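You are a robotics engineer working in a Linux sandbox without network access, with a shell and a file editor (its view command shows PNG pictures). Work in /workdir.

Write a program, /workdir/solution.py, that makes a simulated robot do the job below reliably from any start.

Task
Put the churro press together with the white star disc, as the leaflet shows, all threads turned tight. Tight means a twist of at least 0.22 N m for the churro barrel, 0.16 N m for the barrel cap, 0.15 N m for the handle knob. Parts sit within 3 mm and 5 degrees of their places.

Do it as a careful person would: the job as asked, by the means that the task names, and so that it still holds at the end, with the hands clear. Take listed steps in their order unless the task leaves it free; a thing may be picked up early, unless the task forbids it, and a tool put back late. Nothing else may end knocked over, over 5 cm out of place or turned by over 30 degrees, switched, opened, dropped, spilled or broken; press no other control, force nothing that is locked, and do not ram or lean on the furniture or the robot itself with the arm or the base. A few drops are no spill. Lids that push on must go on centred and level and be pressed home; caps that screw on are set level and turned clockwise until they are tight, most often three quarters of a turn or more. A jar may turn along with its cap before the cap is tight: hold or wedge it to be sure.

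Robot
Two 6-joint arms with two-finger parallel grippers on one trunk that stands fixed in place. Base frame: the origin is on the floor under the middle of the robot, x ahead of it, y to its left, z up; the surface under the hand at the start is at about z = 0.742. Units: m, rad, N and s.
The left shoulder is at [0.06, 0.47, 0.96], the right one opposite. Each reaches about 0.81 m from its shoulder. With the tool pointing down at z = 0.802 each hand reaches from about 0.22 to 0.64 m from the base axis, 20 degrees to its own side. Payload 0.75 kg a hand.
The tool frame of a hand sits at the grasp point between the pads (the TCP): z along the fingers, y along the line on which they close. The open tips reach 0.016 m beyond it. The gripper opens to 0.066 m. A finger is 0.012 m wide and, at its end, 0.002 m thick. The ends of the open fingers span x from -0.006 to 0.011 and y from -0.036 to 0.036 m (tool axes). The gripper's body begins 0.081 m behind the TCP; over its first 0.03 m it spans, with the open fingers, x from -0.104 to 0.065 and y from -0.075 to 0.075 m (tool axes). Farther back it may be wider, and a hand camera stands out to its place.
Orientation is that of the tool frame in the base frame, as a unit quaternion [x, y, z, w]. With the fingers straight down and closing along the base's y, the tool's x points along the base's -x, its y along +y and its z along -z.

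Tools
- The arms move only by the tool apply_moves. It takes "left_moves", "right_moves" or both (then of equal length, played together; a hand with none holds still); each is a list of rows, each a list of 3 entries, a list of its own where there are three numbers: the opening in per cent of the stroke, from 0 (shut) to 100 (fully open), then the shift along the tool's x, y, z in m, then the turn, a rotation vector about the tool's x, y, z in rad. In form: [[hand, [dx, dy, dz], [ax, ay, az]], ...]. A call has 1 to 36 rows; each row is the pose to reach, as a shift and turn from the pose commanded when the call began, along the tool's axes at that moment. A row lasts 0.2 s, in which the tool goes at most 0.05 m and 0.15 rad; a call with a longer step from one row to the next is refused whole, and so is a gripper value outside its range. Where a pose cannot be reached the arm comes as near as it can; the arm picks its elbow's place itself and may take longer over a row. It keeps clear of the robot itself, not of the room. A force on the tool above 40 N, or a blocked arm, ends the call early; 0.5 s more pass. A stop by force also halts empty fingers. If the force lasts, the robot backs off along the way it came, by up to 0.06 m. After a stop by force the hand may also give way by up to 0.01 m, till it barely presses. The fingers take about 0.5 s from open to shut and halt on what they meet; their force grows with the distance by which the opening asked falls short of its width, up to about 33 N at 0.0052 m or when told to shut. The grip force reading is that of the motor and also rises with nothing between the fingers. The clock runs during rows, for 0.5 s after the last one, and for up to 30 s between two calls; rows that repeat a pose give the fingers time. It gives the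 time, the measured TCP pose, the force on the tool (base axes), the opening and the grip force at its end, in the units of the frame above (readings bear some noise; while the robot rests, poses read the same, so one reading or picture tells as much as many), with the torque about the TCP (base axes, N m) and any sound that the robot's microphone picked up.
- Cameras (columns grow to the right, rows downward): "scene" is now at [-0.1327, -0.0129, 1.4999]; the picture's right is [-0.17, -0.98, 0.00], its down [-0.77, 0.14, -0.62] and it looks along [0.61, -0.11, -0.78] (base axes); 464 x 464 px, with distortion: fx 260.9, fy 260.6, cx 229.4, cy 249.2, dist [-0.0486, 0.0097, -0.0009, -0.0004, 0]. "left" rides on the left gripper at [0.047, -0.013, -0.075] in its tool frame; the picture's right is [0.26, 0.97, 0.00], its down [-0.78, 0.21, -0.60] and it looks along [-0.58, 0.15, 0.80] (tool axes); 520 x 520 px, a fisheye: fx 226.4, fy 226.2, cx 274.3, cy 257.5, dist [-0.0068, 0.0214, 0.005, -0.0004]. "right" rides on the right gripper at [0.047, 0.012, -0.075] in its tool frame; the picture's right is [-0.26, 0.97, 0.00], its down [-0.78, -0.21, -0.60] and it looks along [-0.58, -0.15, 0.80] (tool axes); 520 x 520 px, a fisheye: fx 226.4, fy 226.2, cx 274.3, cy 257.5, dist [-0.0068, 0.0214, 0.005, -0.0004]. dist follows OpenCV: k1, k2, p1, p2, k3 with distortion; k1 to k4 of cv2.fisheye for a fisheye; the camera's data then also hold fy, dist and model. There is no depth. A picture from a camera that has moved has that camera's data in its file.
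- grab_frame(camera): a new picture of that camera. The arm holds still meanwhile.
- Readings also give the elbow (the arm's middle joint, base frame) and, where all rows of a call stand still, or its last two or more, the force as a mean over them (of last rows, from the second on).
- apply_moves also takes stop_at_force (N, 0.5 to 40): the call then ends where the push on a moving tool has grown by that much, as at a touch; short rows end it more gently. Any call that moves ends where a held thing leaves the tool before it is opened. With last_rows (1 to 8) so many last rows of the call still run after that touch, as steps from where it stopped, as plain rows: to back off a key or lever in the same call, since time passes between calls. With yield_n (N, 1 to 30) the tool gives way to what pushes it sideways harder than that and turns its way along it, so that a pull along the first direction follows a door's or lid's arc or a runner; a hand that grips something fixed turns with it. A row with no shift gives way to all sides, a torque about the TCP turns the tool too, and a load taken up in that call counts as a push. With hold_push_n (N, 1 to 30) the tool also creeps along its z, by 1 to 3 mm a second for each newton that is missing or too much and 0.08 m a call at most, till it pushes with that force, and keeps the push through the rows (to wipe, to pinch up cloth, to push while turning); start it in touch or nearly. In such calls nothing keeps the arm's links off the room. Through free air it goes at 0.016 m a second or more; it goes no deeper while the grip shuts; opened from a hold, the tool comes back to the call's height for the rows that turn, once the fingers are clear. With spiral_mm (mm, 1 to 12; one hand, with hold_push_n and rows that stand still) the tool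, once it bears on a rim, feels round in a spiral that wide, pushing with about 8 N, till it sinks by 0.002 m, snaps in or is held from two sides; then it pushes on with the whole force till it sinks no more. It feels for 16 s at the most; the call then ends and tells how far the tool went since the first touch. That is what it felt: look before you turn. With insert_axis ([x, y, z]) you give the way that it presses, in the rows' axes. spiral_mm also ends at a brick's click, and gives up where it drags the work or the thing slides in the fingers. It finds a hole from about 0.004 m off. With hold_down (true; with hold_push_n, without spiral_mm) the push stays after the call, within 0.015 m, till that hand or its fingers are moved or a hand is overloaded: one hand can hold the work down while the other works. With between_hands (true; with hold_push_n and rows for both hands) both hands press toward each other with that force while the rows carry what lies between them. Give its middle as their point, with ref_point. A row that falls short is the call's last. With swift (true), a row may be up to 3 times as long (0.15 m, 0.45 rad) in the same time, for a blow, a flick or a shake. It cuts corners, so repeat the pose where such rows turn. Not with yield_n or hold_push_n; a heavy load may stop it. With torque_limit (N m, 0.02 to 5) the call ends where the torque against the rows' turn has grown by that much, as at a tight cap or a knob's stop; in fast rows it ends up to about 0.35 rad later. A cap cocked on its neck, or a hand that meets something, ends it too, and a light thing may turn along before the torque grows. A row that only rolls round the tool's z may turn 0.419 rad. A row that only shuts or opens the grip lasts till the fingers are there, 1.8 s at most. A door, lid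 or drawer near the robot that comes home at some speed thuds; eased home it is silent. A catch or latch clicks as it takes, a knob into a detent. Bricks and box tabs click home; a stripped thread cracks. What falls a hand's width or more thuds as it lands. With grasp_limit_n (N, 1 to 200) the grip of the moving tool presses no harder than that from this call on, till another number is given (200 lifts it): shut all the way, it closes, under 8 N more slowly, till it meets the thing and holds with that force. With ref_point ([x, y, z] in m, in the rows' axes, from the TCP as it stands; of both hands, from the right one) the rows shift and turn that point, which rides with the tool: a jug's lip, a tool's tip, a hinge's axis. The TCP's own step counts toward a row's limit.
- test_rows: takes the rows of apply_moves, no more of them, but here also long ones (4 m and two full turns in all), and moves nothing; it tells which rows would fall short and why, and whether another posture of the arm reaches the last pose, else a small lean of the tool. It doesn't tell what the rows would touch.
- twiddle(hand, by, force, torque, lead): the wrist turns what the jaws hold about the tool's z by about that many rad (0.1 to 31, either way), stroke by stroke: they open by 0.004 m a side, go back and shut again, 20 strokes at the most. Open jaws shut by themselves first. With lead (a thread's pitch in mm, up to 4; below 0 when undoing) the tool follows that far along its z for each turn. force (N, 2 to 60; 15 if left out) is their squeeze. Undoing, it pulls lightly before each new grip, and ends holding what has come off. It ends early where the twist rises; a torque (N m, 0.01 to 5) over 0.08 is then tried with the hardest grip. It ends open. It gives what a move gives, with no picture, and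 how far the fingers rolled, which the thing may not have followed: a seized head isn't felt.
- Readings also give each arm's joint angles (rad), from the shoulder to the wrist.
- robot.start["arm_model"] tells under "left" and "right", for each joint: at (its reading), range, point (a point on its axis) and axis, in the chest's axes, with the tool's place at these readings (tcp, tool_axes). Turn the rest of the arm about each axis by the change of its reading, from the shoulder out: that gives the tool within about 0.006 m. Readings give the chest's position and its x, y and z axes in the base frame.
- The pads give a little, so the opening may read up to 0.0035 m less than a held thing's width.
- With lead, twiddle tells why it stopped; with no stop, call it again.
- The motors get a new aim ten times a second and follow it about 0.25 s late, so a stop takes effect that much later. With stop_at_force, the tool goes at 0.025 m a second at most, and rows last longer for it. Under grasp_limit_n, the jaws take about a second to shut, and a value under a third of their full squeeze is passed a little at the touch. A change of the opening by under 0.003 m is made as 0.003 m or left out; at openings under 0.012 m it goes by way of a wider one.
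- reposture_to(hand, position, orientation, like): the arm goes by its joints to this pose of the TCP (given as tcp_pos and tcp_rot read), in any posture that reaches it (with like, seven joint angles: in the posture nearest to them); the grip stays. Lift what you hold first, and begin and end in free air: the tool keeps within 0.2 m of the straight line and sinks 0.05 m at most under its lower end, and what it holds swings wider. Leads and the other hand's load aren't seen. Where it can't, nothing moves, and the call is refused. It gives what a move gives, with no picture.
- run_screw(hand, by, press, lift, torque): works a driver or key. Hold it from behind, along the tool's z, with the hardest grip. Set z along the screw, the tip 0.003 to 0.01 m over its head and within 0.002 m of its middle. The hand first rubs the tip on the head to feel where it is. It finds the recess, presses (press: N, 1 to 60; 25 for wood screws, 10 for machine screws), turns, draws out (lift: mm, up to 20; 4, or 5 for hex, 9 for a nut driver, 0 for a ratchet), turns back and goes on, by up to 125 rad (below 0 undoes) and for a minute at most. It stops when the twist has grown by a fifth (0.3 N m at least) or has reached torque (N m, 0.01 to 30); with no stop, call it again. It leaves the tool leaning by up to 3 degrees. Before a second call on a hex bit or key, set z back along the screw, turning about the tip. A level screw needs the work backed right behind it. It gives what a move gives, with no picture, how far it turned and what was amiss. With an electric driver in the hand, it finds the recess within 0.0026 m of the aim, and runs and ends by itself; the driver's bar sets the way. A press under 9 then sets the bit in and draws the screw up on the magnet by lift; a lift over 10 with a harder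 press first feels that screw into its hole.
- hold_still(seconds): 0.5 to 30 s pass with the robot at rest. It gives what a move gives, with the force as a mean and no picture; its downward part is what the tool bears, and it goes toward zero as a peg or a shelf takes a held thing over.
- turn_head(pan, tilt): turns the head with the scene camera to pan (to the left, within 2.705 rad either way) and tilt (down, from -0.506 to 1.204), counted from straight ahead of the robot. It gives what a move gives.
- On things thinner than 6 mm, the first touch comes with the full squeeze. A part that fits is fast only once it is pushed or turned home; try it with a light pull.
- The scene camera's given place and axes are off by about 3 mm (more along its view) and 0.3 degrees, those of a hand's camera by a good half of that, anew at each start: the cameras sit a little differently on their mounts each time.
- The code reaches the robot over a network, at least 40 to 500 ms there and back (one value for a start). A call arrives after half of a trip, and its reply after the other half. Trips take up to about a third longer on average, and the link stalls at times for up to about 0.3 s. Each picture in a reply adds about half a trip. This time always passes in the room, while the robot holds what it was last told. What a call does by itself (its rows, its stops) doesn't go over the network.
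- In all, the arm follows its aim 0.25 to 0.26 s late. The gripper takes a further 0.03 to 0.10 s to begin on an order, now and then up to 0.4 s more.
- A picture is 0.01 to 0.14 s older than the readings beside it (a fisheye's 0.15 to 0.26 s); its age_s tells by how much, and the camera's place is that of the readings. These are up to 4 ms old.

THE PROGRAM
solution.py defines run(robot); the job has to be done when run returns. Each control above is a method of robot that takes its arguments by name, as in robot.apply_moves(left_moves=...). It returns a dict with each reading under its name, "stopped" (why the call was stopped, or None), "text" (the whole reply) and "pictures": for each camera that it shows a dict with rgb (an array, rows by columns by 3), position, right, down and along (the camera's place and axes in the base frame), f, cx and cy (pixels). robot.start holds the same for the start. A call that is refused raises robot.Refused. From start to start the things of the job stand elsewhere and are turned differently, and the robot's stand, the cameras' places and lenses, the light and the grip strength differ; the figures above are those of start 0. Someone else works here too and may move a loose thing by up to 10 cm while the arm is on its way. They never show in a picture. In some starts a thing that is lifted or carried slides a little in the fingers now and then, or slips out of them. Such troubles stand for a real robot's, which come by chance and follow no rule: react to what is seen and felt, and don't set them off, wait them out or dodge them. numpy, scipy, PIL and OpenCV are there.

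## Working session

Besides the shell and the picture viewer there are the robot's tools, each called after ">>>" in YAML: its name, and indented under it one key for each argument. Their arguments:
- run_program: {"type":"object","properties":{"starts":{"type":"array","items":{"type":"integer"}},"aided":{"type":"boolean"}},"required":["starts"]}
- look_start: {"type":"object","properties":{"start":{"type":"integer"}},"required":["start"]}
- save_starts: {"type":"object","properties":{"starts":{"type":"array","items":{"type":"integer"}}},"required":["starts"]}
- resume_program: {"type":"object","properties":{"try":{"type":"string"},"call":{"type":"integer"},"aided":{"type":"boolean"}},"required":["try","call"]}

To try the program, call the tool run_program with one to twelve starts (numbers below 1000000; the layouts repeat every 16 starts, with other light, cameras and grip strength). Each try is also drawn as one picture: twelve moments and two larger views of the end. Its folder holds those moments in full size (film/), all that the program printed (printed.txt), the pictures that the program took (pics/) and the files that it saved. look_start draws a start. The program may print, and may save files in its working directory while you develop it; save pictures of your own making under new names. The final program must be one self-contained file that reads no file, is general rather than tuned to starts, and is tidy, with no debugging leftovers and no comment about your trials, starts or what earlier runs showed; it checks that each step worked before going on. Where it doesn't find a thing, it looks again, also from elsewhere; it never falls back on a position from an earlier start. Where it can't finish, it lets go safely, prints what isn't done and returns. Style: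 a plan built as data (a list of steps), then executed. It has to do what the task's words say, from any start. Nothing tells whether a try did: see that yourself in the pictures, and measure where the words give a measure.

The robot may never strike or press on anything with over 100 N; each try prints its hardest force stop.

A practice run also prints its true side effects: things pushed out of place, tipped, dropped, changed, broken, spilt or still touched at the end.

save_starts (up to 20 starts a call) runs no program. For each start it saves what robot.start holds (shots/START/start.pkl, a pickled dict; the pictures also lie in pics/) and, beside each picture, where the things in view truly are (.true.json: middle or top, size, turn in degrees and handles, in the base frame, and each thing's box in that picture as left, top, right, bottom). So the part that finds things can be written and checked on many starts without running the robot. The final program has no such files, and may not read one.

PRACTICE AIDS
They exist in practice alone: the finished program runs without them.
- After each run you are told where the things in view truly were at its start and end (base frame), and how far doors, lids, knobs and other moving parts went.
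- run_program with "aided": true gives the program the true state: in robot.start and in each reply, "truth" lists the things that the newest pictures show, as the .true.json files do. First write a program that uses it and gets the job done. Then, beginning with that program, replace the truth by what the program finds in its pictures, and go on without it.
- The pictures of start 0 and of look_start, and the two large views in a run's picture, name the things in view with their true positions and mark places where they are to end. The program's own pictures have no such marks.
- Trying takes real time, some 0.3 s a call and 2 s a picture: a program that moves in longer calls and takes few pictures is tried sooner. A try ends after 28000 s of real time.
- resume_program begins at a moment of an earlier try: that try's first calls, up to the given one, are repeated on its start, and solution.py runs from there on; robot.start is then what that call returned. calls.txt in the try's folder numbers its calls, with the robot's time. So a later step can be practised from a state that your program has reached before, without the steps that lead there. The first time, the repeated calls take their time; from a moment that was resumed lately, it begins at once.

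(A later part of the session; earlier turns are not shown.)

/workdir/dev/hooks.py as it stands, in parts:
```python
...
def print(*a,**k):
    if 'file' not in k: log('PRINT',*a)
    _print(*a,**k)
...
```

```bash
cd /workdir && sed -n 281,560p src/g_assembly.py
```

```text
                self.confirm("right", "foot")
                self.rake(roll)
            self.leave(name)
            with contextlib.suppress(Setback):
                return self.check_seated("right", name)
        raise Setback(f"the {name} does not sit in its place")

    def rake(self, roll):
        """Pushes whatever has caught on the rim of the foot inwards from two sides, and then down."""
        arm = self.arms["right"]
        for gape, height in MM * np.array([(66, 1.8), (46, 18), (38, -8), (38, 20)]):
            tool = self.world.tool("right", self.astride("foot", KINDS["foot"].shape.height + height, roll))
            arm.grip(gape, 8)
            arm.glide(tool, 4 * MM, free=height > 0)
            if gape > KINDS["foot"].width:
                arm.settle(tool, within=MM, height=MM)

    def push(self, name, like, base, height):
        """Lowers a held part to some height on the axis of another, coaxing it wherever it catches."""
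        before = 110 * MM
        while self.sink(name, self.above(base, height, like)) > 3 * MM:
            self.world.unsettle(name, 2 * MM)
            self.watch(self.world.root(name), name)
            short = self.world.relative(name, base)[2, 3] - height
            if short < 5 * MM:
                return
            if short > before - 2 * MM:
                raise Setback(f"the {name} stopped {short / MM:.0f} mm short")
            before = short
            self.coax(name)

    def coax(self, name):
        """Presses on a held part that has caught: turning it to and fro if it is held from above, else harder."""
        arm = self.holder(name)
        angles = () if SEATS[name].tilts else (0.15, -0.15, 0.8, -0.8, 0) if KINDS[name].symmetry else (-0.3, 0)
        arm.play([arm.pressing(arm.q, 12 if angles else 24)] * 3)
        start, level = arm.aim[5], arm.tool[2, 3]
        for angle in angles:
            if arm.tool[2, 3] > level - 3 * MM or not angle:
                arm.play([np.r_[arm.aim[:5], roll] for roll in np.linspace(arm.aim[5], start + angle, 12)])

    def put_on(self, name):
        """Pushes a part onto its seat, and starts its thread if it has one."""
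        if name in self.fitted:
            return
        if self.on_press(name):
            return self.inspect(name)
        world, seat, thread = self.world, SEATS[name], THREADS.get(name)
        like, arm = self.bring(name), self.holder(name)
        if thread:
            if thread.counter != "foot":
                self.steady(thread.counter)
            seated = arm.nearest(self.tool_for(name, self.above(seat.base, seat.rest, like)), arm.q)
            first, last = self.free_roll(arm.q, seated)
            first = max(first, min(arm.q[5], last - FIRST_TURN))
            like = turn("z", arm.q[5] - first) @ like
            arm.roll_to(first)
        world.let_slide("foot", 2 * MM)
        self.watch(arm.side, name)
        for gate, following in zip(seat.gates, seat.gates[1:] + (None,)):
            self.line_up(name, like, gate[0], gate[1] + GAP)
            if following:
                self.push(name, like, following[0], following[1] + 24 * MM)
                world.unsettle(gate[0], 3 * MM)
        self.push(name, like, seat.base, seat.rest)
        if thread:
            self.wound[name] = 0.0
            self.stroke(name, min(first + FIRST_TURN, last))
        arm.ease()
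        if name == "plunger":  # its short piston would let it lean
            self.look(arm.side, self.press())
            arm.settle(self.tool_for(name, self.above(seat.base, seat.rest, like)), PADS, MM)
        self.let_go(name)
        self.leave(name)
        self.check_seated(arm.side, name)
        if not thread:
            self.withdraw(arm)

    def withdraw(self, arm):
        arm.glide(arm.tool @ shift(z=-75 * MM), 12 * MM)

    # ---- holding against the turn

    def steady(self, name):
        """Takes a part of the press with the left hand."""
        world, arm = self.world, self.arms["left"]
        if self.steadied == name:
            return
        ways = options(world, name, world.pose(name), COUNTER_HOLDS[name], without=self.press())
        if not ways:
            raise Setback(f"there is no room to hold the {name}")
        way = min(ways.values(), key=lambda stance: stance.cost)
        offset = shift(*-world.pose(name)[:3, 3]) @ way.tool
        arm.gape = min(KINDS[name].width + 22 * MM, STROKE)
        arm.travel(arm.nearest(way.tool @ shift(z=-60 * MM), way.q))
        for back in (30 * MM, 0):
            self.look("left", self.press())
            arm.glide(shift(*world.pose(name)[:3, 3]) @ offset @ shift(z=-back))
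        arm.settle(shift(*world.pose(name)[:3, 3]) @ offset, within=1.2 * MM)
        arm.grip(0)
        self.steadied = name
        if not self.clasps(arm, name):
            raise Setback(f"the left fingers missed the {name}")

    def release(self):
        if self.steadied:
            arm = self.arms["left"]
            arm.ease()
            arm.grip(KINDS[self.steadied].width + 22 * MM)
            self.steadied = None
            self.withdraw(arm)
            self.world.let_slide("foot", 2 * MM)

    # ---- turning

    def free_roll(self, *postures):
        """The widest range in which the right wrist can roll at these postures."""
        arm, clearance = self.arms["right"], Clearance(self.world, "right", self.press())
        clearance.load = clearance.load[:0]
        angles = np.arange(-2.8, 2.81, 0.05)
        rooms = np.array([min(clearance.room(np.r_[q[:5], angle], min(arm.opening + 8 * MM, STROKE)) for q in postures) for angle in angles])
        runs, _ = ndimage.label(rooms > min(12 * MM, rooms.max() - 11 * MM))
        free = angles[runs == 1 + np.bincount(runs)[1:].argmax()]
        log("roll", free[0], free[-1], rooms.min(), rooms.max())
        return free[0], free[-1]

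    def astride(self, name, height, roll):
        """The right arm's posture with its fingertips around a part of the press."""
        q = self.arms["right"].nearest(self.above(name, height + FINGERTIP[0, 2]) @ DOWN, PARKED)
        return np.r_[q[:5], roll]

    def unwound(self, name):
        """How far a thread is still to be turned."""
        return 2 * np.pi * THREADS[name].turns - self.wound[name]

    def stroke(self, name, last):
        """Turns the part in the right hand until the wrist is at that angle, feeling its twist towards the end.

        Gives 1 if it is tight (or run down, if the left hand does not hold against it), a third if the fingers
        have slipped on it well beyond the twist that is asked for, and else 0."""
        arm, thread = self.arms["right"], THREADS[name]
        arm.play([arm.pressing(arm.q, 5 if self.steadied else 15)] * 2)
        twists, width = [0], arm.opening
        while arm.aim[5] < last - 0.02 and arm.opening > width - 1.5 * MM:
            drawing = arm.twist() > 0.14 or (self.steadied and -0.4 < self.unwound(name) < 0)
            before, step = arm.q[5], 0.035 if drawing else np.clip(self.unwound(name) - 0.7, 0.14, 1.5)
            arm.roll_to(min(arm.aim[5] + step, last))
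            self.wound[name] += arm.q[5] - before
            twists.append(arm.twist())
            log("twist", arm.twist(), round(self.unwound(name), 2), arm.opening, tr(name), tr(thread.counter))
            if min(twists[-2:]) > thread.tight + SPARE_TORQUE * bool(self.steadied):
                return 1
            if self.unwound(name) < -0.1 and not self.steadied:
                return 1
        return (self.unwound(name) < 0 and max(twists) > thread.tight + SPARE_TORQUE / 2) / 3

    def screw(self, name):
        """Turns a part of the press, stroke by stroke, as far as it goes."""
        world, arm, thread = self.world, self.arms["right"], THREADS[name]
        gape = KINDS[name].width + 10 * MM
        arm.grip(gape)
        first, last = self.free_roll(self.astride(name, thread.grip, 0))
        if norm((arm.tool - world.tool("right", self.astride(name, thread.grip, 0)))[:3, 3]) > 30 * MM:
            arm.travel(self.astride(name, thread.grip + 75 * MM, (first + last) / 2))
            self.watch("right", name)
        limit, home = min(self.unwound(name), 0) - 2 * np.pi, 0
        while self.unwound(name) > limit:
            arm.glide(world.tool("right", self.astride(name, thread.grip, arm.q[5])))
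            arm.roll_to(first)
            arm.settle(world.tool("right", self.astride(name, thread.grip, first)), within=MM, height=2 * MM)
            arm.grip(0)
            if not self.clasps(arm, name):
                raise Setback(f"the fingers missed the {name}")
            home += self.stroke(name, last)
            arm.ease()
            arm.grip(gape)
            world.placed[name][2, 3] -= thread.pitch * (arm.q[5] - first) / (2 * np.pi)
            world.loosen(name, (0, 0, 0.3 * MM * (arm.q[5] - first)), (0, 0, 0))
            world.let_slide("foot", 2 * MM)
            self.watch("right", name)
            log("depth", world.relative(name, SEATS[name].base)[:3, 3] * 1e3, round(self.level(name) * 1e3, 1), tr(name), tr(SEATS[name].base))
            if home > 0.99:
                return self.withdraw(arm)
            if self.steadied and not self.clasps(self.arms["left"], self.steadied):
                raise Setback(f"the left fingers have lost the {self.steadied}")
        raise Setback(f"the {name} does not draw tight")

    def tighten(self, name):
        self.steady(THREADS[name].counter)
        self.screw(name)
        self.release()
        self.wound[name] = 2 * np.pi * THREADS[name].turns
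        self.check_seated("right", name)

    def square_up(self, name):
        """Turns the plunger's square so that the handle will point at the left hand."""
        world, arm = self.world, self.arms["right"]
        grasp = COUNTER_HOLDS["handle"][0].grasp(KINDS["handle"])
        ways = stances(Clearance(world, "left", self.press(), alone=True), "handle", self.above(name, SQUARE[0]), grasp,
                       every=10 * DEG)
        if not ways:
            raise Setback("there is no room to hold the handle")
        wanted = heading(ways[0].tool @ inverse(grasp))
        arm.travel(self.astride(name, SQUARE[0] + 45 * MM, 0))
        arm.grip(24 * MM)
        world.unsettle(name, 2 * MM)
        self.watch("right", "cap")
        arm.glide(world.tool("right", self.astride(name, SQUARE[0] + 4 * MM, 0)) @ shift(-2 * MM))
        for _ in range(4):
            arm.grip(0)
            flat = arm.opening < 2 * SQUARE_HALF
            if flat:
                arm.roll_to(arm.q[5] + wrap(heading(arm.tool) - wanted, np.pi / 2))
                arm.ease()
            log("square", arm.opening, heading(arm.tool) / DEG, tr(name))
            arm.grip(22 * MM)
            if flat:
                found = wanted + wrap(heading(arm.tool) - wanted, np.pi / 2)
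                world.placed[name] = world.placed[name] @ turn("z", found - heading(world.pose(name)))
                return self.withdraw(arm)
            arm.roll_to(arm.q[5] + 0.7)
        raise Setback("the fingers do not find the flats of the plunger's square")

    # ---- after a setback

    def disengage(self):
        """Brings both hands into free air, with what they still hold."""
        world = self.world
        self.steadied = None
        for side in SIDES[::-1]:
            arm = self.arms[side]
            arm.ease()
            for name in world.borne(side)[:1]:
                arm.play([arm.aim] * 4)
                if name in self.wound:
                    self.leave(name)
                elif not self.clasps(arm, name):
                    world.lose(name)
                    world.fallen.add(name)
            if world.borne(side):
                name = world.borne(side)[0]
                top = max(carry(world.pose(part), KINDS[part].shape.points)[:, 2].max() for part in self.press())
                threaded = name != "foot" and norm((world.pose(name) - world.pose("foot"))[:2, 3]) < 30 * MM
                arm.glide(shift(z=25 * MM + threaded * max(top - world.pose(name)[2, 3], 0)) @ arm.tool)
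            else:
                if not arm.gape:
                    arm.grip(arm.opening + 16 * MM)
                if Clearance(world, side).room(arm.q, arm.opening) < 25 * MM:
                    self.withdraw(arm)

    def recover(self, afresh):
        """Finds out anew where everything is. To begin afresh, the hands also put down what they hold."""
        self.disengage()
        self.survey()
        self.wound = {name: angle for name, angle in self.wound.items() if self.on_press(name)}
        self.fitted = {*filter(self.on_press, self.fitted), *self.wound}
        if norm(self.world.pose("foot")[:2, 3] - self.place) > 15 * MM:
            self.fitted.discard("foot")
        if afresh:
            self.empty_hands()

    def stand_back(self):
        for deed in (self.disengage, self.empty_hands, lambda: self.park("right"), lambda: self.park("left")):
            try:
                deed()
            except (Setback, self.robot.Refused) as trouble:
                print(f"standing back: {trouble}")
```

```bash
cd /workdir && cat dev/hooks.py exp/all.py; cat pr lg; cat dev/rs.py dev/see.py; ls dev; ls runs | tail -12
```

```text
# ---- dev hooks
import sys,pickle,zlib,base64,traceback,copy,time
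np.set_printoptions(suppress=True,linewidth=220,precision=2)
LOGF=open('log.txt','w'); MARKS={}; SHOTS=[]; CALLS=[]
class Spy:
    n=0
    def __init__(s,r): s.r=r; s.start=r.start; s.Refused=r.Refused; s.truth={}; s.note(r.start)
    def note(s,rep):
        for t in rep.get('truth') or []:
            if 'size' in t: s.truth[t['name']]=t
    def __getattr__(s,k):
        f=getattr(s.r,k)
        def g(**a):
            try: rep=f(**a)
            except s.Refused as e:
                Spy.n+=1; log('REFUSED',k,e); raise
            Spy.n+=1; s.note(rep)
            CALLS.append((Spy.n,k,a,{x:y for x,y in rep.items() if x not in('pictures',)}))
            extra=[l for l in rep.get('text','').split('\n') if not l.startswith(('t:','left_','right_','chest','head','left joints','right joints','truth'))]
            if extra and k!='grab_frame': log('  >',k,' | '.join(extra)[:400])
            return rep
        return g
def log(*a): print(Spy.n,*a,file=LOGF,flush=True)
def dump(w): return {k:copy.deepcopy(v) for k,v in w.__dict__.items() if k not in('robot','world','arms')}
TN={'board':'disc board','ribbon disc':'ribbon disc','star disc':'star disc','ring':'sealing ring','foot':'churro press foot','barrel':'churro barrel','plunger':'plunger','cap':'barrel cap','handle':'cross handle','knob':'handle knob'}
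_pic=World.picture
def _picture(w,camera,shot):
    SHOTS.append(dict(n=Spy.n,png=cv2.imencode('.png',shot['rgb'])[1],camera=camera,shot={k:v for k,v in shot.items() if k!='rgb'},world=zlib.compress(pickle.dumps(dump(w)),1),truth=copy.deepcopy(SPY.truth)))
    return _pic(w,camera,shot)
World.picture=_picture
def mark(name,shop):
    MARKS[name]=(Spy.n,zlib.compress(pickle.dumps((dump(shop),dump(shop.world),{s:dump(a) for s,a in shop.arms.items()})))); log('MARK',name)
def restore(robot,cls):
    a,b,c=pickle.loads(zlib.decompress(base64.b64decode(SAVED[1]))); Spy.n=SAVED[0]
    shop=cls.__new__(cls); shop.__dict__.update(a); shop.robot=robot; shop.world=World(); shop.world.__dict__.update(b); shop.arms={}
    for s in SIDES:
        x=shop.arms[s]=Arm.__new__(Arm); x.__dict__.update(c[s]); x.robot=robot; x.world=shop.world
    log('restored',abs(shop.world.joints['right']-np.delete(robot.start['right_joint angles'],2)).max() if 'right_joint angles' in robot.start else '')
    return shop
_run=globals().get('run')
def run(robot):
    global SPY
    SPY=Spy(robot); t0=time.process_time()
    try: main(SPY)
    except Exception: e=traceback.format_exc(); log(e); print(e[-150:])
    finally:
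        log('cpu',time.process_time()-t0)
        pickle.dump(MARKS,open('marks.pkl','wb')); pickle.dump(SHOTS,open('shots.pkl','wb')); pickle.dump(CALLS,open('calls.pkl','wb'))
U=np.array([1e3]*3+[1/DEG]*3)
def tpose(n,t):
    return shift(*t['centre'])@turn('z',t['yaw']*DEG+(n=='board')*np.pi/2)@turn('y',t['tilt']*DEG)@shift(*-KINDS[n].shape.middle)
def terr(w,n):
    t=SPY.truth.get(TN[n])
    return '' if t is None else '[%.0f %.0f %.0f]'%tuple((carry(w.pose(n),KINDS[n].shape.middle)-t['centre'])*1e3)
def tr(n):
    t=SPY.truth.get(TN[n]); return t and f"{n} {t['centre']} yaw {t['yaw']} tilt {t['tilt']}"
_learn=World.learn
def learn(w,p,*a):
    r=_learn(w,p,*a)
    if sys._getframe(1).f_code.co_name=='study': return r
    log('  see',p.camera[0],'h%.1f'%(w.height()*1e3),' '.join(f'{n[:4]}:{v:.2f}{terr(w,n)}' for n,v in r.items())); return r
World.learn=learn
def F(a):
    r=a.reply; f=np.r_[r.get(a.side+'_mean force',r[a.side+'_wrist_force']),r[a.side+'_torque']]; J=slope(lambda x:links(a.side,x)[2],a.q,range(6))
    return f"F {f} tau {J.T@f} lag {((a.q-a.aim-a.rest_lag(a.q))*1e3).round(0)}"
def traced(cls,f,after=None):
    g=getattr(cls,f)
    def h(s,*a,**k):
        log(f.upper(),*[x for x in a if isinstance(x,(str,Hold))],*[x[:3,3] for x in a if f=='set_down' and isinstance(x,np.ndarray)]); r=g(s,*a,**k)
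        if after: log('  =',*after(s,*a))
        return r
    setattr(cls,f,h)
traced(Workshop,'pick',lambda s,n,h,*a:(s.arms[h.side].opening,tr(n))); traced(Workshop,'set_down')
traced(Job,'line_up',lambda s,n,like,base,h:(gap(s.above(base,h,like),s.world.pose(n))*U,tr(n),tr(base)))
traced(Job,'check_seated',lambda s,side,n:(gap(shift(z=s.level(n)),s.world.relative(n,SEATS[n].base))[:3]*1e3,tr(n),tr(SEATS[n].base)))
traced(Job,'steady')

traced(Job,'recover'); traced(Workshop,'survey',lambda s:[n[:4]+terr(s.world,n) for n in s.world.present()])
_print=print
def print(*a,**k):
    if 'file' not in k: log('PRINT',*a)
    _print(*a,**k)
def whole(robot,stop=None):
    s=restore(robot,Job) if SAVED else Job(robot)
    for f in {f for f,n in PLAN}:
        def g(s,n,f=f,o=getattr(Job,f)):
            if sys._getframe(1).f_code.co_name=='execute':
                k=PLAN.index((f,n))
                if f'{k}' not in MARKS: mark(f'{k}',s)
                log('STEP',k,f,n,'t',CALLS[-1][3].get('t') if CALLS else 0,'real',round(time.time()-T0))
            o(s,n)
        setattr(Job,f,g)
    execute(s,PLAN[:stop]); s.stand_back(); print('done',len(s.done),'calls',Spy.n); s.snap('scene')
    for n in ['foot',*SEATS]: log('END',tr(n))
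T0=time.time()
ATTEMPTS=4
def main(robot): whole(robot)
#!/bin/bash
# pr run [before] [after]: context of each setback
X=${X:-'boar|ribb|star|ring'} W=${W:-160} ./lg $1 | grep -v -E "MARK|RECOVER|SURVEY|twist|  *> " | grep -B${2:-5} -A${3:-1} -E "PRINT [a-z_]* [a-z ]*:" | sed -E 's/^([0-9]+ = )boar.*(hand\[[^]]*\]).*(knob\[[^]]*\]).*/\1 survey \2 \3/'
#!/bin/bash
d=$(ls -d /workdir/runs/${1}* | tail -1); tr -s ' ' < $d/log.txt | sed -E "s/(${X:-boar|ribb}):[^]]*\] ?//g; s/Hold\(side=.(.)[a-z]*., tilt=(-?[0-9.]{1,4})[0-9]*, height=([0-9.]*).*/\1 \2 \3/; s/ h7[0-9.]*//; s/tau \[[^]]*\]//" | cut -c1-${W:-220}
"""replay a later survey: rs.py run first_call"""
from lib import *
def replay(r,n0,rounds=1):
    S=shots(r); ks=sorted(k for k in S if k>=n0); ks=ks[[S[k]['camera'] for k in ks].index('scene'):]; ks=ks[:1+8*rounds]; pics=[]
    for k in ks: w,p=load(r,S[k]); pics.append(p)
    return Survey(w,pics),S[k]['truth']
if __name__=='__main__':
    sv,T=replay(sys.argv[1],int(sys.argv[2])); w=sv.world; print(w.missing)
    for n in FLAT:
        c,s=sv.votes(KINDS[n].colour,carry(w.pose('foot')@shift(z=.028),KINDS[n].shape.skin)); print(n,c.sum()/s.sum())
    m=list(w.missing); sv.revise(); print(w.missing)
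    for n in m: print(n,w.bearer[n],w.middle(n),lean(w.pose(n))/DEG,T[TN[n]])
"""see.py run n[:part] ... : overlay after learning (part: zoom on it, raw beside it)"""
from lib import *
r=sys.argv[1]; S=shots(r); ims=[]
for a in sys.argv[2:]:
    n,_,part=a.partition(':'); w,p=load(r,S[int(n)]); res=w.learn(p,None,os.environ.get("S","").split()); print(n,p.camera,{k:round(v,2) for k,v in res.items()})
    if part:
        part=[k for k in KINDS if k.startswith(part)][0]; u=p.project(carry(w.pose(part),KINDS[part].shape.hull)); c=(u.min(0)+u.max(0))/2; h=np.clip((u.max(0)-u.min(0)).max()*.7,35,250); Z=int(np.clip(round(200/h),1,7)); k=200
        c=np.clip((c*Z).astype(int),k,p.clear.shape[0]*Z-k)
        for im in (overlay(w,p,Z),): ims.append(im[c[1]-k:c[1]+k,c[0]-k:c[0]+k])
    else: ims.append(overlay(w,p,2)[:800,60:1040])
sheet(ims,min(len(ims),4 if part else 2))
arm1.py
base0.py
bh.py
ca.py
cam.py
cl.py
dbg.py
e_.py
ed.py
fing.py
fitdev.py
fr.py
geo.pkl
geo.py
hooks.py
k.py
kin.py
kn.py
kp.py
kv.py
l2.py
lib.py
list.py
mkmark.py
pl.py
rd.py
reh.py
rs.py
see.py
sheet.png
st.py
sv.py
t.py
t1.py
t2.py
t3.py
t4.py
t5.py
t6.py
t7.py
t8.py
t9.py
t_.py
top.py
v.png
v1.png
w
043_start56
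043_start57
043_start58
043_start59
044_start0
044_start1
044_start2
044_start3
044_start4
044_start6
044_start7
044_start9
```

```bash
cd /workdir && W=170 ./pr 044_start1 8 0 | cut -c1-190 | head -90
```

```text
97 see r foot:0.79[6 6 1] plun:0.86[6 3 1] barr:0.82[6 6 0] knob:0.87[4 6 -0]
97 = 0.057 foot [0.586, -0.044, 0.785] yaw -86.0 tilt 0
97 SET_DOWN foot [ 0.33 -0.12 0.77]
101 see r foot:0.63[5 4 1] cap:0.81[6 5 0] hand:0.85[7 5 0] plun:0.72[6 3 1] barr:0.70[6 6 0] knob:0.70[4 6 -0]
108 see r foot:0.72[7 3 0] cap:0.86[6 4 1] hand:0.81[7 4 1] plun:0.58[6 3 1] barr:0.48[5 4 1]
108 PICK foot r 2.35 0.026000000000000002
112 see r foot:0.69[6 3 0] cap:0.20[6 4 1] hand:0.38[7 4 1] plun:0.80[7 3 1]
114 see r foot:0.78[6 3 0] hand:0.52[7 4 1]
119 PRINT site foot: the fingers missed the foot
--
300 = [0.9 0.27 0.21] star disc [0.316, -0.072, 0.754] yaw -26.0 tilt 0 foot [0.316, -0.072, 0.751] yaw 47.0 tilt 0
300 STEP 2 drop_in ring t None real 917
301 see s foot:0.90[7 2 1] cap:0.80[12 0 1] hand:0.97[5 4 1] plun:0.67[7 3 1] barr:0.85[7 5 1]
301 PICK ring l 0.0 0.002
303 see l 
305 see l 
310 see l foot:1.00[7 2 1] hand:0.67[5 5 1] 
310 = 0.0067 ring [0.327, 0.305, 0.787] yaw 81.0 tilt 0
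312 PRINT drop_in ring: the left arm fell short: stopped in row 18 (left hand): the held thing left the tool; the commanded pose is now the measured one
--
378 see r foot:0.76[5 3 0] 
385 see r foot:0.73[5 3 0] 
389 see r foot:0.77[5 3 0] 
393 see r foot:0.74[5 3 0] 
397 see r foot:0.76[5 3 0] 
403 = [ 3.23 0.65 0.21 0.69 0.2 -0.26] ring [0.32, -0.072, 0.774] yaw -28.0 tilt 1 foot [0.316, -0.072, 0.751] yaw 47.0 tilt 0
405 CHECK_SEATED right ring
406 see r foot:0.79[7 3 0] 
406 PRINT drop_in ring: the ring does not sit in its place
--
502 see r foot:0.79[4 3 0] barr:0.89[5 3 0]
508 see r foot:0.74[4 3 0] barr:0.88[4 3 1]
512 see r foot:0.76[4 3 0] barr:0.86[4 3 1]
516 see r foot:0.70[4 3 0] barr:0.88[4 3 1]
521 see r foot:0.79[4 3 0] barr:0.88[4 3 1]
524 = [ 2.75 0.81 -0.01 0.7 0.49 -0.19] barrel [0.321, -0.072, 0.833] yaw 119.0 tilt 1 foot [0.318, -0.072, 0.751] yaw 48.0 tilt 0
531 CHECK_SEATED right barrel
532 see r foot:0.65[4 3 0] barr:0.61[4 3 -2]
532 PRINT put_on barrel: the barrel does not sit in its place
--
789 see r foot:0.88[5 4 0] barr:0.88[5 4 -3]
789 depth [-0.58 0.21 24.72] 24.7 barrel [0.331, -0.068, 0.821] yaw -136.0 tilt 0 foot [0.331, -0.068, 0.751] yaw -55.0 tilt 0
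809 see r foot:0.88[5 3 0] barr:0.88[5 4 -3]
809 depth [-0.58 0.19 24.68] 24.4 barrel [0.331, -0.068, 0.821] yaw -170.0 tilt 0 foot [0.331, -0.068, 0.751] yaw -55.0 tilt 0
829 see r foot:0.81[4 3 0] barr:0.87[5 4 -3]
829 depth [-0.6 0.16 24.62] 24.1 barrel [0.332, -0.067, 0.821] yaw 159.0 tilt 0 foot [0.332, -0.067, 0.751] yaw -55.0 tilt 0
848 see r foot:0.86[4 3 0] barr:0.80[5 4 -3]
848 depth [-0.6 0.14 24.6 ] 23.8 barrel [0.332, -0.067, 0.821] yaw 134.0 tilt 0 foot [0.332, -0.067, 0.751] yaw -55.0 tilt 0
848 PRINT tighten barrel: the barrel does not draw tight
--
1091 see r foot:0.89[4 3 0] barr:0.87[4 3 -2]
1091 depth [-0.57 -0.04 25.09] 21.5 barrel [0.333, -0.066, 0.821] yaw -112.0 tilt 0 foot [0.333, -0.067, 0.751] yaw -54.0 tilt 0
1106 see r foot:0.89[5 4 0] barr:0.92[5 3 -2]
1106 depth [-0.59 -0.05 25.03] 21.3 barrel [0.332, -0.066, 0.821] yaw -144.0 tilt 0 foot [0.332, -0.067, 0.751] yaw -54.0 tilt 0
1127 see r foot:0.86[5 3 0] barr:0.88[5 3 -2]
1127 depth [-0.59 -0.04 24.98] 21.0 barrel [0.333, -0.066, 0.821] yaw -174.0 tilt 0 foot [0.333, -0.066, 0.751] yaw -54.0 tilt 0
1142 see r foot:0.88[4 3 0] barr:0.87[4 4 -2]
1142 depth [-0.6 -0.02 24.87] 20.8 barrel [0.334, -0.066, 0.821] yaw 159.0 tilt 0 foot [0.334, -0.066, 0.751] yaw -54.0 tilt 0
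1142 PRINT tighten barrel: the barrel does not draw tight
--
1379 see r foot:0.91[4 3 0] barr:0.88[4 3 -3]
1379 depth [-0.48 0.11 24.89] 18.5 barrel [0.337, -0.064, 0.821] yaw -89.0 tilt 0 foot [0.337, -0.064, 0.751] yaw -53.0 tilt 0
1398 see r foot:0.83[4 4 0] barr:0.87[4 3 -3]
1398 depth [-0.51 0.09 24.79] 18.2 barrel [0.337, -0.064, 0.821] yaw -120.0 tilt 0 foot [0.337, -0.065, 0.751] yaw -53.0 tilt 0
1427 see r foot:0.89[4 3 0] barr:0.85[4 4 -3]
1427 depth [-0.48 0.08 24.55] 17.9 barrel [0.336, -0.065, 0.821] yaw -152.0 tilt 0 foot [0.336, -0.065, 0.751] yaw -53.0 tilt 0
1451 see r foot:0.84[4 3 0] barr:0.90[4 3 -3]
1451 depth [-0.49 0.09 24.47] 17.7 barrel [0.337, -0.064, 0.821] yaw -179.0 tilt 0 foot [0.337, -0.065, 0.751] yaw -53.0 tilt 0
1451 PRINT tighten barrel: the barrel does not draw tight
```

```bash
cd /workdir && X='boar|ribb|star|ring' W=200 ./lg 044_start1 | awk '$1>=524 && $1<=850' | grep -v "see" | cut -c1-170 | sed -E 's/barrel \[0\.3[0-9]*, -0.0[0-9]*, /b[/; s/foot \[0\.3[0-9]*, -0.0[0-9]*, /f[/' | awk 'NR<30 || NR%2==0' | head -150; grep -i grip runs/044_start1/calls.txt | head -3
```

```text
524 = [ 2.75 0.81 -0.01 0.7 0.49 -0.19] b[0.833] yaw 119.0 tilt 1 f[0.751] yaw 48.0 tilt 0
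529 twist 0.15 11.11 0.0486 b[0.825] yaw 32.0 tilt 12 f[0.751] yaw -26.0 tilt 0
531 CHECK_SEATED right barrel
532 PRINT put_on barrel: the barrel does not sit in its place
532 RECOVER
535 SURVEY
558 = boar[2 5 -4] ribb[2 6 0] foot[5 3 0] cap[6 4 1] hand[4 4 1] ring[6 3 1] star[6 3 0] plun[6 3 1] barr[5 4 -3] knob[5 4 0]
558 STEP 3 put_on barrel t 1339.5 real 1600
558 MARK 4
558 STEP 4 screw barrel t 1339.5 real 1600
559 roll -2.8 2.7999999999999803 0.07650589781222573 0.12255425609592986
571 twist 0.13 9.63 0.0486 b[0.821] yaw -57.0 tilt 0 f[0.751] yaw -52.0 tilt 0
572 twist 0.12 8.13 0.0486 b[0.821] yaw -142.0 tilt 0 f[0.751] yaw -103.0 tilt 0
573 twist 0.14 6.63 0.0486 b[0.821] yaw 131.0 tilt 0 f[0.751] yaw -170.0 tilt 0
574 twist 0.08 5.51 0.0486 b[0.821] yaw 68.0 tilt 0 f[0.751] yaw 161.0 tilt 0
577 depth [-0.32 0.59 27.17] 29.6 b[0.821] yaw 68.0 tilt 0 f[0.751] yaw 161.0 tilt 0
587 twist 0.14 4.04 0.0486 b[0.821] yaw -14.0 tilt 0 f[0.751] yaw 87.0 tilt 0
588 twist 0.12 2.54 0.0486 b[0.821] yaw -100.0 tilt 0 f[0.751] yaw 5.0 tilt 0
589 twist 0.09 1.03 0.0486 b[0.821] yaw 174.0 tilt 0 f[0.751] yaw -43.0 tilt 0
590 twist 0.09 0.71 0.0486 b[0.821] yaw 155.0 tilt 0 f[0.751] yaw -53.0 tilt 0
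591 twist 0.07 0.56 0.0486 b[0.821] yaw 147.0 tilt 0 f[0.751] yaw -54.0 tilt 0
592 twist 0.13 0.42 0.0486 b[0.821] yaw 139.0 tilt 0 f[0.751] yaw -54.0 tilt 0
593 twist 0.1 0.28 0.0486 b[0.821] yaw 132.0 tilt 0 f[0.751] yaw -55.0 tilt 0
594 twist 0.08 0.14 0.0486 b[0.821] yaw 123.0 tilt 0 f[0.751] yaw -55.0 tilt 0
595 twist 0.07 0.01 0.0486 b[0.821] yaw 116.0 tilt 0 f[0.751] yaw -56.0 tilt 0
596 twist 0.06 -0.08 0.0486 b[0.821] yaw 111.0 tilt 0 f[0.751] yaw -56.0 tilt 0
599 depth [-0.01 0.41 24.85] 27.0 b[0.821] yaw 111.0 tilt 0 f[0.751] yaw -56.0 tilt 0
609 twist 0.16 -0.19 0.0486 b[0.821] yaw 106.0 tilt 0 f[0.751] yaw -56.0 tilt 0
612 depth [-0.07 0.41 24.62] 26.9 b[0.821] yaw 106.0 tilt 0 f[0.751] yaw -56.0 tilt 0
613 MARK 5
613 STEADY foot
633 twist 0.04 -0.21 0.0486 b[0.821] yaw 105.0 tilt 1 f[0.751] yaw -55.0 tilt 0
635 twist 0.2 -0.27 0.0486 b[0.821] yaw 102.0 tilt 1 f[0.751] yaw -55.0 tilt 0
637 twist 0.2 -0.34 0.0486 b[0.821] yaw 98.0 tilt 1 f[0.751] yaw -55.0 tilt 0
639 twist 0.17 -0.41 0.0486 b[0.821] yaw 94.0 tilt 1 f[0.751] yaw -55.0 tilt 0
641 twist 0.07 -0.6 0.0486 b[0.821] yaw 83.0 tilt 1 f[0.751] yaw -55.0 tilt 0
643 twist 0.14 -0.76 0.0486 b[0.821] yaw 73.0 tilt 1 f[0.751] yaw -55.0 tilt 0
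654 twist 0.1 -0.88 0.0486 b[0.821] yaw 71.0 tilt 1 f[0.751] yaw -55.0 tilt 0
656 twist 0.18 -1.16 0.0486 b[0.821] yaw 55.0 tilt 1 f[0.751] yaw -55.0 tilt 0
658 twist 0.13 -1.23 0.0486 b[0.821] yaw 52.0 tilt 1 f[0.751] yaw -55.0 tilt 0
662 depth [-0.43 0.43 25.1 ] 26.4 b[0.821] yaw 45.0 tilt 0 f[0.751] yaw -55.0 tilt 0
674 twist 0.24 -1.6 0.0493 b[0.822] yaw 33.0 tilt 1 f[0.751] yaw -55.0 tilt 0
676 twist 0.19 -1.68 0.0493 b[0.822] yaw 28.0 tilt 1 f[0.751] yaw -55.0 tilt 0
678 twist 0.1 -1.86 0.0493 b[0.822] yaw 18.0 tilt 2 f[0.751] yaw -55.0 tilt 0
682 depth [-0.49 0.35 25.07] 26.1 b[0.821] yaw 14.0 tilt 0 f[0.751] yaw -55.0 tilt 0
693 twist 0.23 -2.08 0.0486 b[0.822] yaw 8.0 tilt 1 f[0.751] yaw -55.0 tilt 0
695 twist 0.23 -2.16 0.0486 b[0.822] yaw 3.0 tilt 2 f[0.751] yaw -55.0 tilt 0
697 twist 0.16 -2.24 0.0486 b[0.822] yaw -2.0 tilt 2 f[0.751] yaw -55.0 tilt 0
699 twist 0.21 -2.41 0.0486 b[0.822] yaw -11.0 tilt 2 f[0.751] yaw -55.0 tilt 0
701 twist 0.19 -2.49 0.0486 b[0.822] yaw -16.0 tilt 2 f[0.751] yaw -55.0 tilt 0
705 depth [-0.51 0.31 24.96] 25.8 b[0.821] yaw -18.0 tilt 0 f[0.751] yaw -55.0 tilt 0
716 twist 0.1 -2.78 0.0486 b[0.822] yaw -30.0 tilt 2 f[0.751] yaw -55.0 tilt 0
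718 twist 0.18 -2.94 0.0486 b[0.822] yaw -38.0 tilt 2 f[0.751] yaw -55.0 tilt 0
720 twist 0.13 -3.02 0.0486 b[0.822] yaw -42.0 tilt 2 f[0.751] yaw -55.0 tilt 0
724 depth [-0.54 0.3 24.89] 25.5 b[0.821] yaw -47.0 tilt 0 f[0.751] yaw -55.0 tilt 0
738 twist 0.14 -3.35 0.0477 b[0.822] yaw -57.0 tilt 2 f[0.751] yaw -55.0 tilt 0
740 twist 0.2 -3.53 0.0477 b[0.822] yaw -64.0 tilt 3 f[0.751] yaw -55.0 tilt 0
742 twist 0.12 -3.69 0.0477 b[0.822] yaw -74.0 tilt 4 f[0.751] yaw -55.0 tilt 0
755 twist 0.16 -3.81 0.0486 b[0.822] yaw -81.0 tilt 2 f[0.751] yaw -55.0 tilt 0
757 twist 0.15 -3.88 0.0486 b[0.822] yaw -85.0 tilt 2 f[0.751] yaw -55.0 tilt 0
759 twist 0.16 -3.95 0.0486 b[0.822] yaw -89.0 tilt 2 f[0.751] yaw -55.0 tilt 0
761 twist 0.19 -4.02 0.0486 b[0.822] yaw -92.0 tilt 2 f[0.751] yaw -55.0 tilt 0
763 twist 0.25 -4.19 0.0486 b[0.822] yaw -103.0 tilt 2 f[0.751] yaw -55.0 tilt 0
765 twist 0.17 -4.27 0.0486 b[0.822] yaw -107.0 tilt 2 f[0.751] yaw -55.0 tilt 0
780 twist 0.16 -4.38 0.0486 b[0.822] yaw -110.0 tilt 1 f[0.751] yaw -55.0 tilt 0
782 twist 0.06 -4.46 0.0486 b[0.822] yaw -114.0 tilt 1 f[0.751] yaw -55.0 tilt 0
784 twist 0.17 -4.73 0.0486 b[0.822] yaw -130.0 tilt 2 f[0.751] yaw -55.0 tilt 0
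786 twist 0.11 -4.85 0.0486 b[0.822] yaw -136.0 tilt 2 f[0.751] yaw -55.0 tilt 0
799 twist 0.13 -4.98 0.0496 b[0.822] yaw -143.0 tilt 2 f[0.751] yaw -55.0 tilt 0
801 twist 0.2 -5.15 0.0493 b[0.822] yaw -153.0 tilt 2 f[0.751] yaw -55.0 tilt 0
803 twist 0.19 -5.22 0.0493 b[0.822] yaw -157.0 tilt 2 f[0.751] yaw -55.0 tilt 0
805 twist 0.12 -5.4 0.0493 b[0.822] yaw -167.0 tilt 2 f[0.751] yaw -55.0 tilt 0
809 depth [-0.58 0.19 24.68] 24.4 b[0.821] yaw -170.0 tilt 0 f[0.751] yaw -55.0 tilt 0
820 twist 0.18 -5.7 0.0486 b[0.822] yaw 177.0 tilt 1 f[0.751] yaw -55.0 tilt 0
822 twist 0.11 -5.78 0.0486 b[0.822] yaw 173.0 tilt 2 f[0.751] yaw -55.0 tilt 0
824 twist 0.15 -5.94 0.0486 b[0.822] yaw 164.0 tilt 2 f[0.751] yaw -55.0 tilt 0
826 twist 0.12 -6.03 0.0486 b[0.822] yaw 159.0 tilt 2 f[0.751] yaw -55.0 tilt 0
840 twist 0.15 -6.15 0.0486 b[0.822] yaw 159.0 tilt 1 f[0.751] yaw -54.0 tilt 0
842 twist 0.11 -6.33 0.0486 b[0.822] yaw 149.0 tilt 1 f[0.751] yaw -54.0 tilt 0
844 twist 0.14 -6.5 0.0486 b[0.822] yaw 140.0 tilt 2 f[0.751] yaw -54.0 tilt 0
848 depth [-0.6 0.14 24.6 ] 23.8 b[0.821] yaw 134.0 tilt 0 f[0.751] yaw -55.0 tilt 0
848 RECOVER
```

```bash
cd /workdir && ls runs/044_start1 runs/044_start1/film | head -40; cat dev/lib.py; cat dev/cl.py; X='boar|ribb|star|ring' W=200 ./lg 044_start1 | awk '$1>=405 && $1<=524' | cut -c1-150 | head -70
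```

```text
runs/044_start1:
calls.pkl
calls.txt
film
film.png
log.txt
marks.pkl
pics
printed.txt
shots.pkl
solution.py

runs/044_start1/film:
00_0s.png
01_55s.png
02_194s.png
03_319s.png
04_591s.png
05_836s.png
06_1100s.png
07_1273s.png
08_1754s.png
09_2050s.png
10_2571s.png
11_2671s.png
import glob,pickle,json,sys,os,time
os.environ['OMP_NUM_THREADS']='1'; os.environ['OPENBLAS_NUM_THREADS']='1'
for f in sorted(glob.glob('/workdir/src/*.py')): exec(compile(open(f).read(),f,'exec'))
np.set_printoptions(suppress=True,linewidth=200,precision=3)
from cam import sheet
TN={'board':'disc board','ribbon disc':'ribbon disc','star disc':'star disc','ring':'sealing ring','foot':'churro press foot','barrel':'churro barrel','plunger':'plunger','cap':'barrel cap','handle':'cross handle','knob':'handle knob'}
def overlay(w,pic,S=2):
    im=cv2.resize(pic.shot['rgb'],None,fx=S,fy=S,interpolation=cv2.INTER_CUBIC); im[cv2.resize(pic.clear,None,fx=S,fy=S)<.5]//=2
    poses={n:w.pose(n) for n in w.bearer if n not in w.missing}
    for n in poses:
        o=w.outline(pic,n,poses)
        if len(o.points)<1: continue
        st=np.array([((pic.project(o.points+1e-5*ax)-o.pixels)*o.normals).sum(1) for ax in np.eye(3)]).T/1e-5; bl=np.hypot(1,KINDS[n].rough*norm(st))
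        offs,found=pic.edges(o.pixels,o.normals,o.paints,o.plain,1.9*bl)
        for u,p,ok,f in zip(o.pixels,o.plain,found&(abs(offs)<bl),found): cv2.circle(im,tuple(((u+.5)*S-.5).round().astype(int)),0 if S<2 else 1 if S<5 else 2,(0,255,255) if ok else (255,255,0) if f else (255,0,255),-1)
    return im
def truth(s):
    T={}
    for c in ['scene','left','right']:
        for t in json.load(open(f'/workdir/shots/{s}/pics/000_{c}.true.json'))['things']: T[t['name']]=t
    return T
def errs(w,T): return {n:((carry(w.pose(n),KINDS[n].shape.middle)-T[TN[n]]['centre'])*1e3).round(1).tolist() for n in w.bearer if TN[n] in T}
def setstate(w,st):
    for s in SIDES: w.joints[s]=np.delete(st[s+'_joint angles'],2); w.opening[s]=st[s+'_opening']
def tpose(n,t,floor):
    k=KINDS[n]; yaw=t['yaw']*DEG
    if n=='board': yaw+=np.pi/2
    R=turn('z',yaw)@turn('y',t['tilt']*DEG); return shift(*t['centre'])@R@shift(*-k.shape.middle)
def tworld(s):
    w=World(); w.read(pickle.load(open(f'/workdir/shots/{s}/start.pkl','rb'))); T=truth(s); h=T['disc board']['foot_top_z'][0]; w.state[0]=h-TABLE_HEIGHT
    for n in KINDS:
        if TN[n] in T: w.lay(n,tpose(n,T[TN[n]],h),.001)
    w.bare=GRID[(GRID[...,0]>.22)&(GRID[...,0]<.62)&(GRID[...,1]>-.3)&(GRID[...,1]<.3)]
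    return w
import zlib
def rundir(r): return sorted(glob.glob(f'/workdir/runs/{r}*'))[0]
def shots(r): return {s['n']:s for s in pickle.load(open(rundir(r)+'/shots.pkl','rb'))}
def load(r,s):
    w=World(); w.__dict__.update(pickle.loads(zlib.decompress(s['world'])))
    return w,w.picture(s['camera'],dict(s['shot'],rgb=cv2.imdecode(s['png'],1)))
def log(*a): print(*a)
U=np.array([1e3]*3+[1/DEG]*3)
class Fake:
    def __getattr__(s,k): raise AttributeError(k)
def marked(r,m):
    a,b,c=pickle.loads(zlib.decompress(pickle.load(open(rundir(r)+'/marks.pkl','rb'))[m][1])); w=World(); w.__dict__.update(b); return w
"""cl.py run from to [side]"""
from lib import *
C=pickle.load(open(rundir(sys.argv[1])+'/calls.pkl','rb'))
for n,k,a,r in C:
    if int(sys.argv[2])<=n<=int(sys.argv[3]) and 't' in r and k!='grab_frame':
        m=a.get('left_moves') or a.get('right_moves') or []
        print(n,r['t'],'L' if 'left_moves' in a else 'R' if m else k[:4],len(m),*[f"| {r[s+'_tcp_pos']} q5 {r[s+'_joint angles'][6]} op {r[s+'_opening']} g {r[s+'_grip_force']} F {r[s+'_wrist_force']} Tz {r[s+'_torque'][2]}".replace(', ',' ') for s in (sys.argv[4:] or SIDES)])
405 CHECK_SEATED right ring
406 see r foot:0.79[7 3 0] 
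406 PRINT drop_in ring: the ring does not sit in its place
406 RECOVER
408 SURVEY
431 = boar[3 5 -4] ribb[2 6 0] foot[5 3 0] cap[6 4 1] hand[4 4 1] ring[4 4 -0] star[5 3 -0] plun[6 3 1] barr[5 6 1] knob[6 4 0]
431 STEP 2 drop_in ring t 1051.7 real 1286
433 see r foot:0.78[5 3 0] cap:0.63[7 3 1] hand:0.65[4 5 1] plun:0.73[12 6 1] barr:0.80[5 5 1] knob:0.87[5 4 0]
446 CHECK_SEATED right ring
447 see r foot:0.95[4 2 0] 
447 = [-0.59 0.37 0.49] ring [0.318, -0.072, 0.759] yaw -29.0 tilt 0 foot [0.318, -0.072, 0.751] yaw 48.0 tilt 0
447 MARK 3
447 STEP 3 put_on barrel t None real 1333
448 see s foot:0.76[4 2 0] cap:0.79[7 3 1] hand:0.97[4 5 1] barr:0.66[5 6 1]
448 PICK barrel l -1.30 0.1
452 see l foot:0.94[4 3 0] hand:0.97[4 5 1] plun:0.90[6 1 1] barr:0.80[6 5 1]
454 see l foot:1.00[4 3 0] hand:0.94[4 4 1] plun:0.92[6 -1 1] barr:0.66[6 4 1]
458 see l foot:1.00[4 3 0] hand:0.94[4 4 1] plun:0.82[9 -1 1] barr:0.71[12 6 3]
458 = 0.047 barrel [0.549, 0.055, 0.794] yaw -176.0 tilt 92
458 SET_DOWN barrel [ 0.3 -0.17 0.73]
462 see l cap:0.25[7 3 1] plun:0.90[10 -0 1] barr:0.74[5 4 -5]
470 see l cap:0.64[16 -3 1] plun:0.89[9 -0 1] barr:0.95[5 2 1]
470 PICK barrel r 0.0 0.1
475 see r foot:0.98[5 3 0] cap:0.66[9 4 1] plun:0.68[7 1 1] barr:0.90[5 3 1] knob:0.94[5 4 0]
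477 see r foot:0.88[5 3 0] cap:0.53[8 5 1] plun:0.68[7 1 1] barr:0.92[5 3 1] knob:0.95[5 4 0]
490 see r foot:1.00[5 3 0] plun:0.80[7 1 1] barr:0.89[6 3 -0]
490 = 0.049 barrel [0.304, -0.172, 0.828] yaw 105.0 tilt 1
491 roll -2.8 2.7999999999999803 0.07760874350149259 0.12048391290044602
493 see r foot:0.82[5 3 0] barr:0.88[4 3 -1]
493 LINE_UP barrel foot
495 see r foot:0.79[4 3 0] barr:0.82[5 3 -0]
502 see r foot:0.79[4 3 0] barr:0.89[5 3 0]
508 see r foot:0.74[4 3 0] barr:0.88[4 3 1]
512 see r foot:0.76[4 3 0] barr:0.86[4 3 1]
516 see r foot:0.70[4 3 0] barr:0.88[4 3 1]
521 see r foot:0.79[4 3 0] barr:0.88[4 3 1]
524 = [ 2.75 0.81 -0.01 0.7 0.49 -0.19] barrel [0.321, -0.072, 0.833] yaw 119.0 tilt 1 foot [0.318, -0.072, 0.751] yaw 48.0 tilt 0
```

```bash
cd /workdir/dev && python see.py 044_start1 470:barr 521:foot 532:foot 448:barr; python - <<'E'
import cv2
im=cv2.imread('/workdir/runs/044_start1/film/11_2671s.png'); print(im.shape)
E
python cl.py 044_start1 494 531 right | cut -c1-150
```

```text
470 left {'cap': 0.64, 'plunger': 0.89, 'barrel': 0.95}
521 right {'board': 0.97, 'ribbon disc': 0.81, 'foot': 0.74, 'cap': 0.67, 'ring': 0.0, 'plunger': 0.91, 'barrel': 0.88, 'knob': 0.97}
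532 right {'foot': 0.09, 'cap': 0.8, 'handle': 0.62, 'ring': 0.06, 'plunger': 0.69, 'barrel': 0.55}
448 scene {'board': 0.96, 'ribbon disc': 0.89, 'foot': 0.76, 'cap': 0.79, 'handle': 0.97, 'ring': 0.0, 'barrel': 0.66}
(400, 640, 3)
494 1208.3 R 13 | [0.3267 -0.0758 0.8777] q5 -0.077 op 0.0486 g 32.6 F [1.6 3.7 -1.9] Tz 0.0
496 1210.3 R 5 | [0.3276 -0.0758 0.8765] q5 -0.075 op 0.0486 g 33.0 F [0.1 -1.4 -1.9] Tz 0.0
497 1211.9 R 5 | [0.3272 -0.0758 0.8765] q5 -0.07 op 0.0486 g 33.0 F [2.2 2.5 -2.1] Tz 0.01
498 1213.6 R 5 | [0.3272 -0.0749 0.8747] q5 -0.073 op 0.0486 g 32.8 F [2.4 2.9 -1.8] Tz -0.01
499 1215.2 R 5 | [0.3271 -0.0749 0.8747] q5 -0.073 op 0.0486 g 33.4 F [2.1 2.4 -2.9] Tz 0.0
500 1216.8 R 5 | [0.3271 -0.0749 0.8747] q5 -0.073 op 0.0486 g 33.0 F [1.9 2.9 -1.5] Tz -0.04
501 1218.5 R 5 | [0.3271 -0.075 0.8746] q5 -0.073 op 0.0486 g 33.1 F [0.3 0.4 -3.0] Tz 0.0
503 1220.5 R 5 | [0.3263 -0.0771 0.8747] q5 -0.07 op 0.0486 g 32.8 F [-0.8 -1.5 -1.6] Tz -0.01
504 1222.1 R 5 | [0.327 -0.076 0.874] q5 -0.066 op 0.0486 g 33.0 F [-0.3 -0.1 -1.9] Tz 0.0
505 1223.7 R 5 | [0.327 -0.076 0.874] q5 -0.066 op 0.0486 g 32.7 F [0.7 0.7 -1.7] Tz 0.01
506 1225.3 R 5 | [0.327 -0.076 0.874] q5 -0.066 op 0.0486 g 33.3 F [-0.3 1.0 -2.3] Tz 0.0
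507 1226.9 R 5 | [0.3269 -0.0759 0.874] q5 -0.066 op 0.0486 g 33.1 F [-0.1 1.0 -1.6] Tz 0.0
509 1228.9 R 5 | [0.3269 -0.076 0.874] q5 -0.066 op 0.0486 g 32.4 F [2.2 2.9 -1.3] Tz 0.0
510 1230.5 R 5 | [0.3269 -0.076 0.874] q5 -0.066 op 0.0486 g 33.1 F [2.4 2.6 -1.8] Tz -0.04
511 1232.1 R 5 | [0.3269 -0.0759 0.874] q5 -0.066 op 0.0486 g 33.0 F [1.2 2.1 -2.4] Tz 0.02
513 1234.1 R 5 | [0.3269 -0.0759 0.874] q5 -0.066 op 0.0486 g 32.8 F [-0.3 -1.4 -1.9] Tz 0.0
514 1235.7 R 5 | [0.3269 -0.0759 0.874] q5 -0.066 op 0.0486 g 33.3 F [0.1 0.9 -2.2] Tz 0.01
515 1237.3 R 5 | [0.3269 -0.0759 0.874] q5 -0.066 op 0.0486 g 32.6 F [0.2 -1.4 -2.3] Tz -0.01
517 1239.3 R 5 | [0.3269 -0.0759 0.874] q5 -0.058 op 0.0486 g 32.7 F [-0.2 1.3 -1.1] Tz 0.02
518 1240.9 R 5 | [0.3269 -0.076 0.874] q5 -0.058 op 0.0486 g 32.6 F [2.1 2.8 -1.5] Tz -0.02
519 1242.5 R 5 | [0.3269 -0.0759 0.874] q5 -0.058 op 0.0486 g 32.4 F [0.5 0.5 -2.6] Tz -0.01
520 1244.1 R 5 | [0.3269 -0.0759 0.874] q5 -0.058 op 0.0486 g 33.2 F [0.7 0.6 -1.1] Tz 0.02
522 1246.1 R 5 | [0.3269 -0.0759 0.874] q5 -0.058 op 0.0486 g 33.1 F [0.0 -0.1 -2.1] Tz -0.01
523 1247.7 R 5 | [0.3269 -0.0759 0.874] q5 -0.058 op 0.0486 g 33.1 F [1.2 2.1 -1.8] Tz 0.0
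524 1249.3 R 5 | [0.3269 -0.0759 0.874] q5 -0.058 op 0.0486 g 33.0 F [-0.2 -0.4 -2.6] Tz 0.0
525 1251.1 R 6 | [0.3273 -0.0749 0.8701] q5 -0.052 op 0.0486 g 32.9 F [-0.9 -0.3 3.5] Tz -0.04
526 1252.9 R 6 | [0.3252 -0.0746 0.869] q5 -0.056 op 0.0486 g 32.2 F [-1.0 0.8 9.2] Tz -0.06
527 1254.1 R 3 | [0.3255 -0.0747 0.869] q5 -0.058 op 0.0486 g 32.7 F [-1.6 -1.8 12.1] Tz -0.03
528 1255.1 R 2 | [0.3247 -0.075 0.8681] q5 -0.068 op 0.0486 g 32.8 F [-1.0 -0.3 18.8] Tz -0.01
529 1256.9 R 6 | [0.3246 -0.0764 0.862] q5 1.389 op 0.0486 g 32.2 F [-0.7 1.4 12.4] Tz 0.15
530 1257.8 R 1 | [0.3251 -0.0762 0.8619] q5 1.384 op 0.0486 g 32.2 F [0.9 3.1 -2.7] Tz 0.01
531 1259.5 R 4 | [0.3259 -0.0756 0.8621] q5 1.382 op 0.0656 g 0.0 F [0.4 0.9 -1.3] Tz -0.01
```

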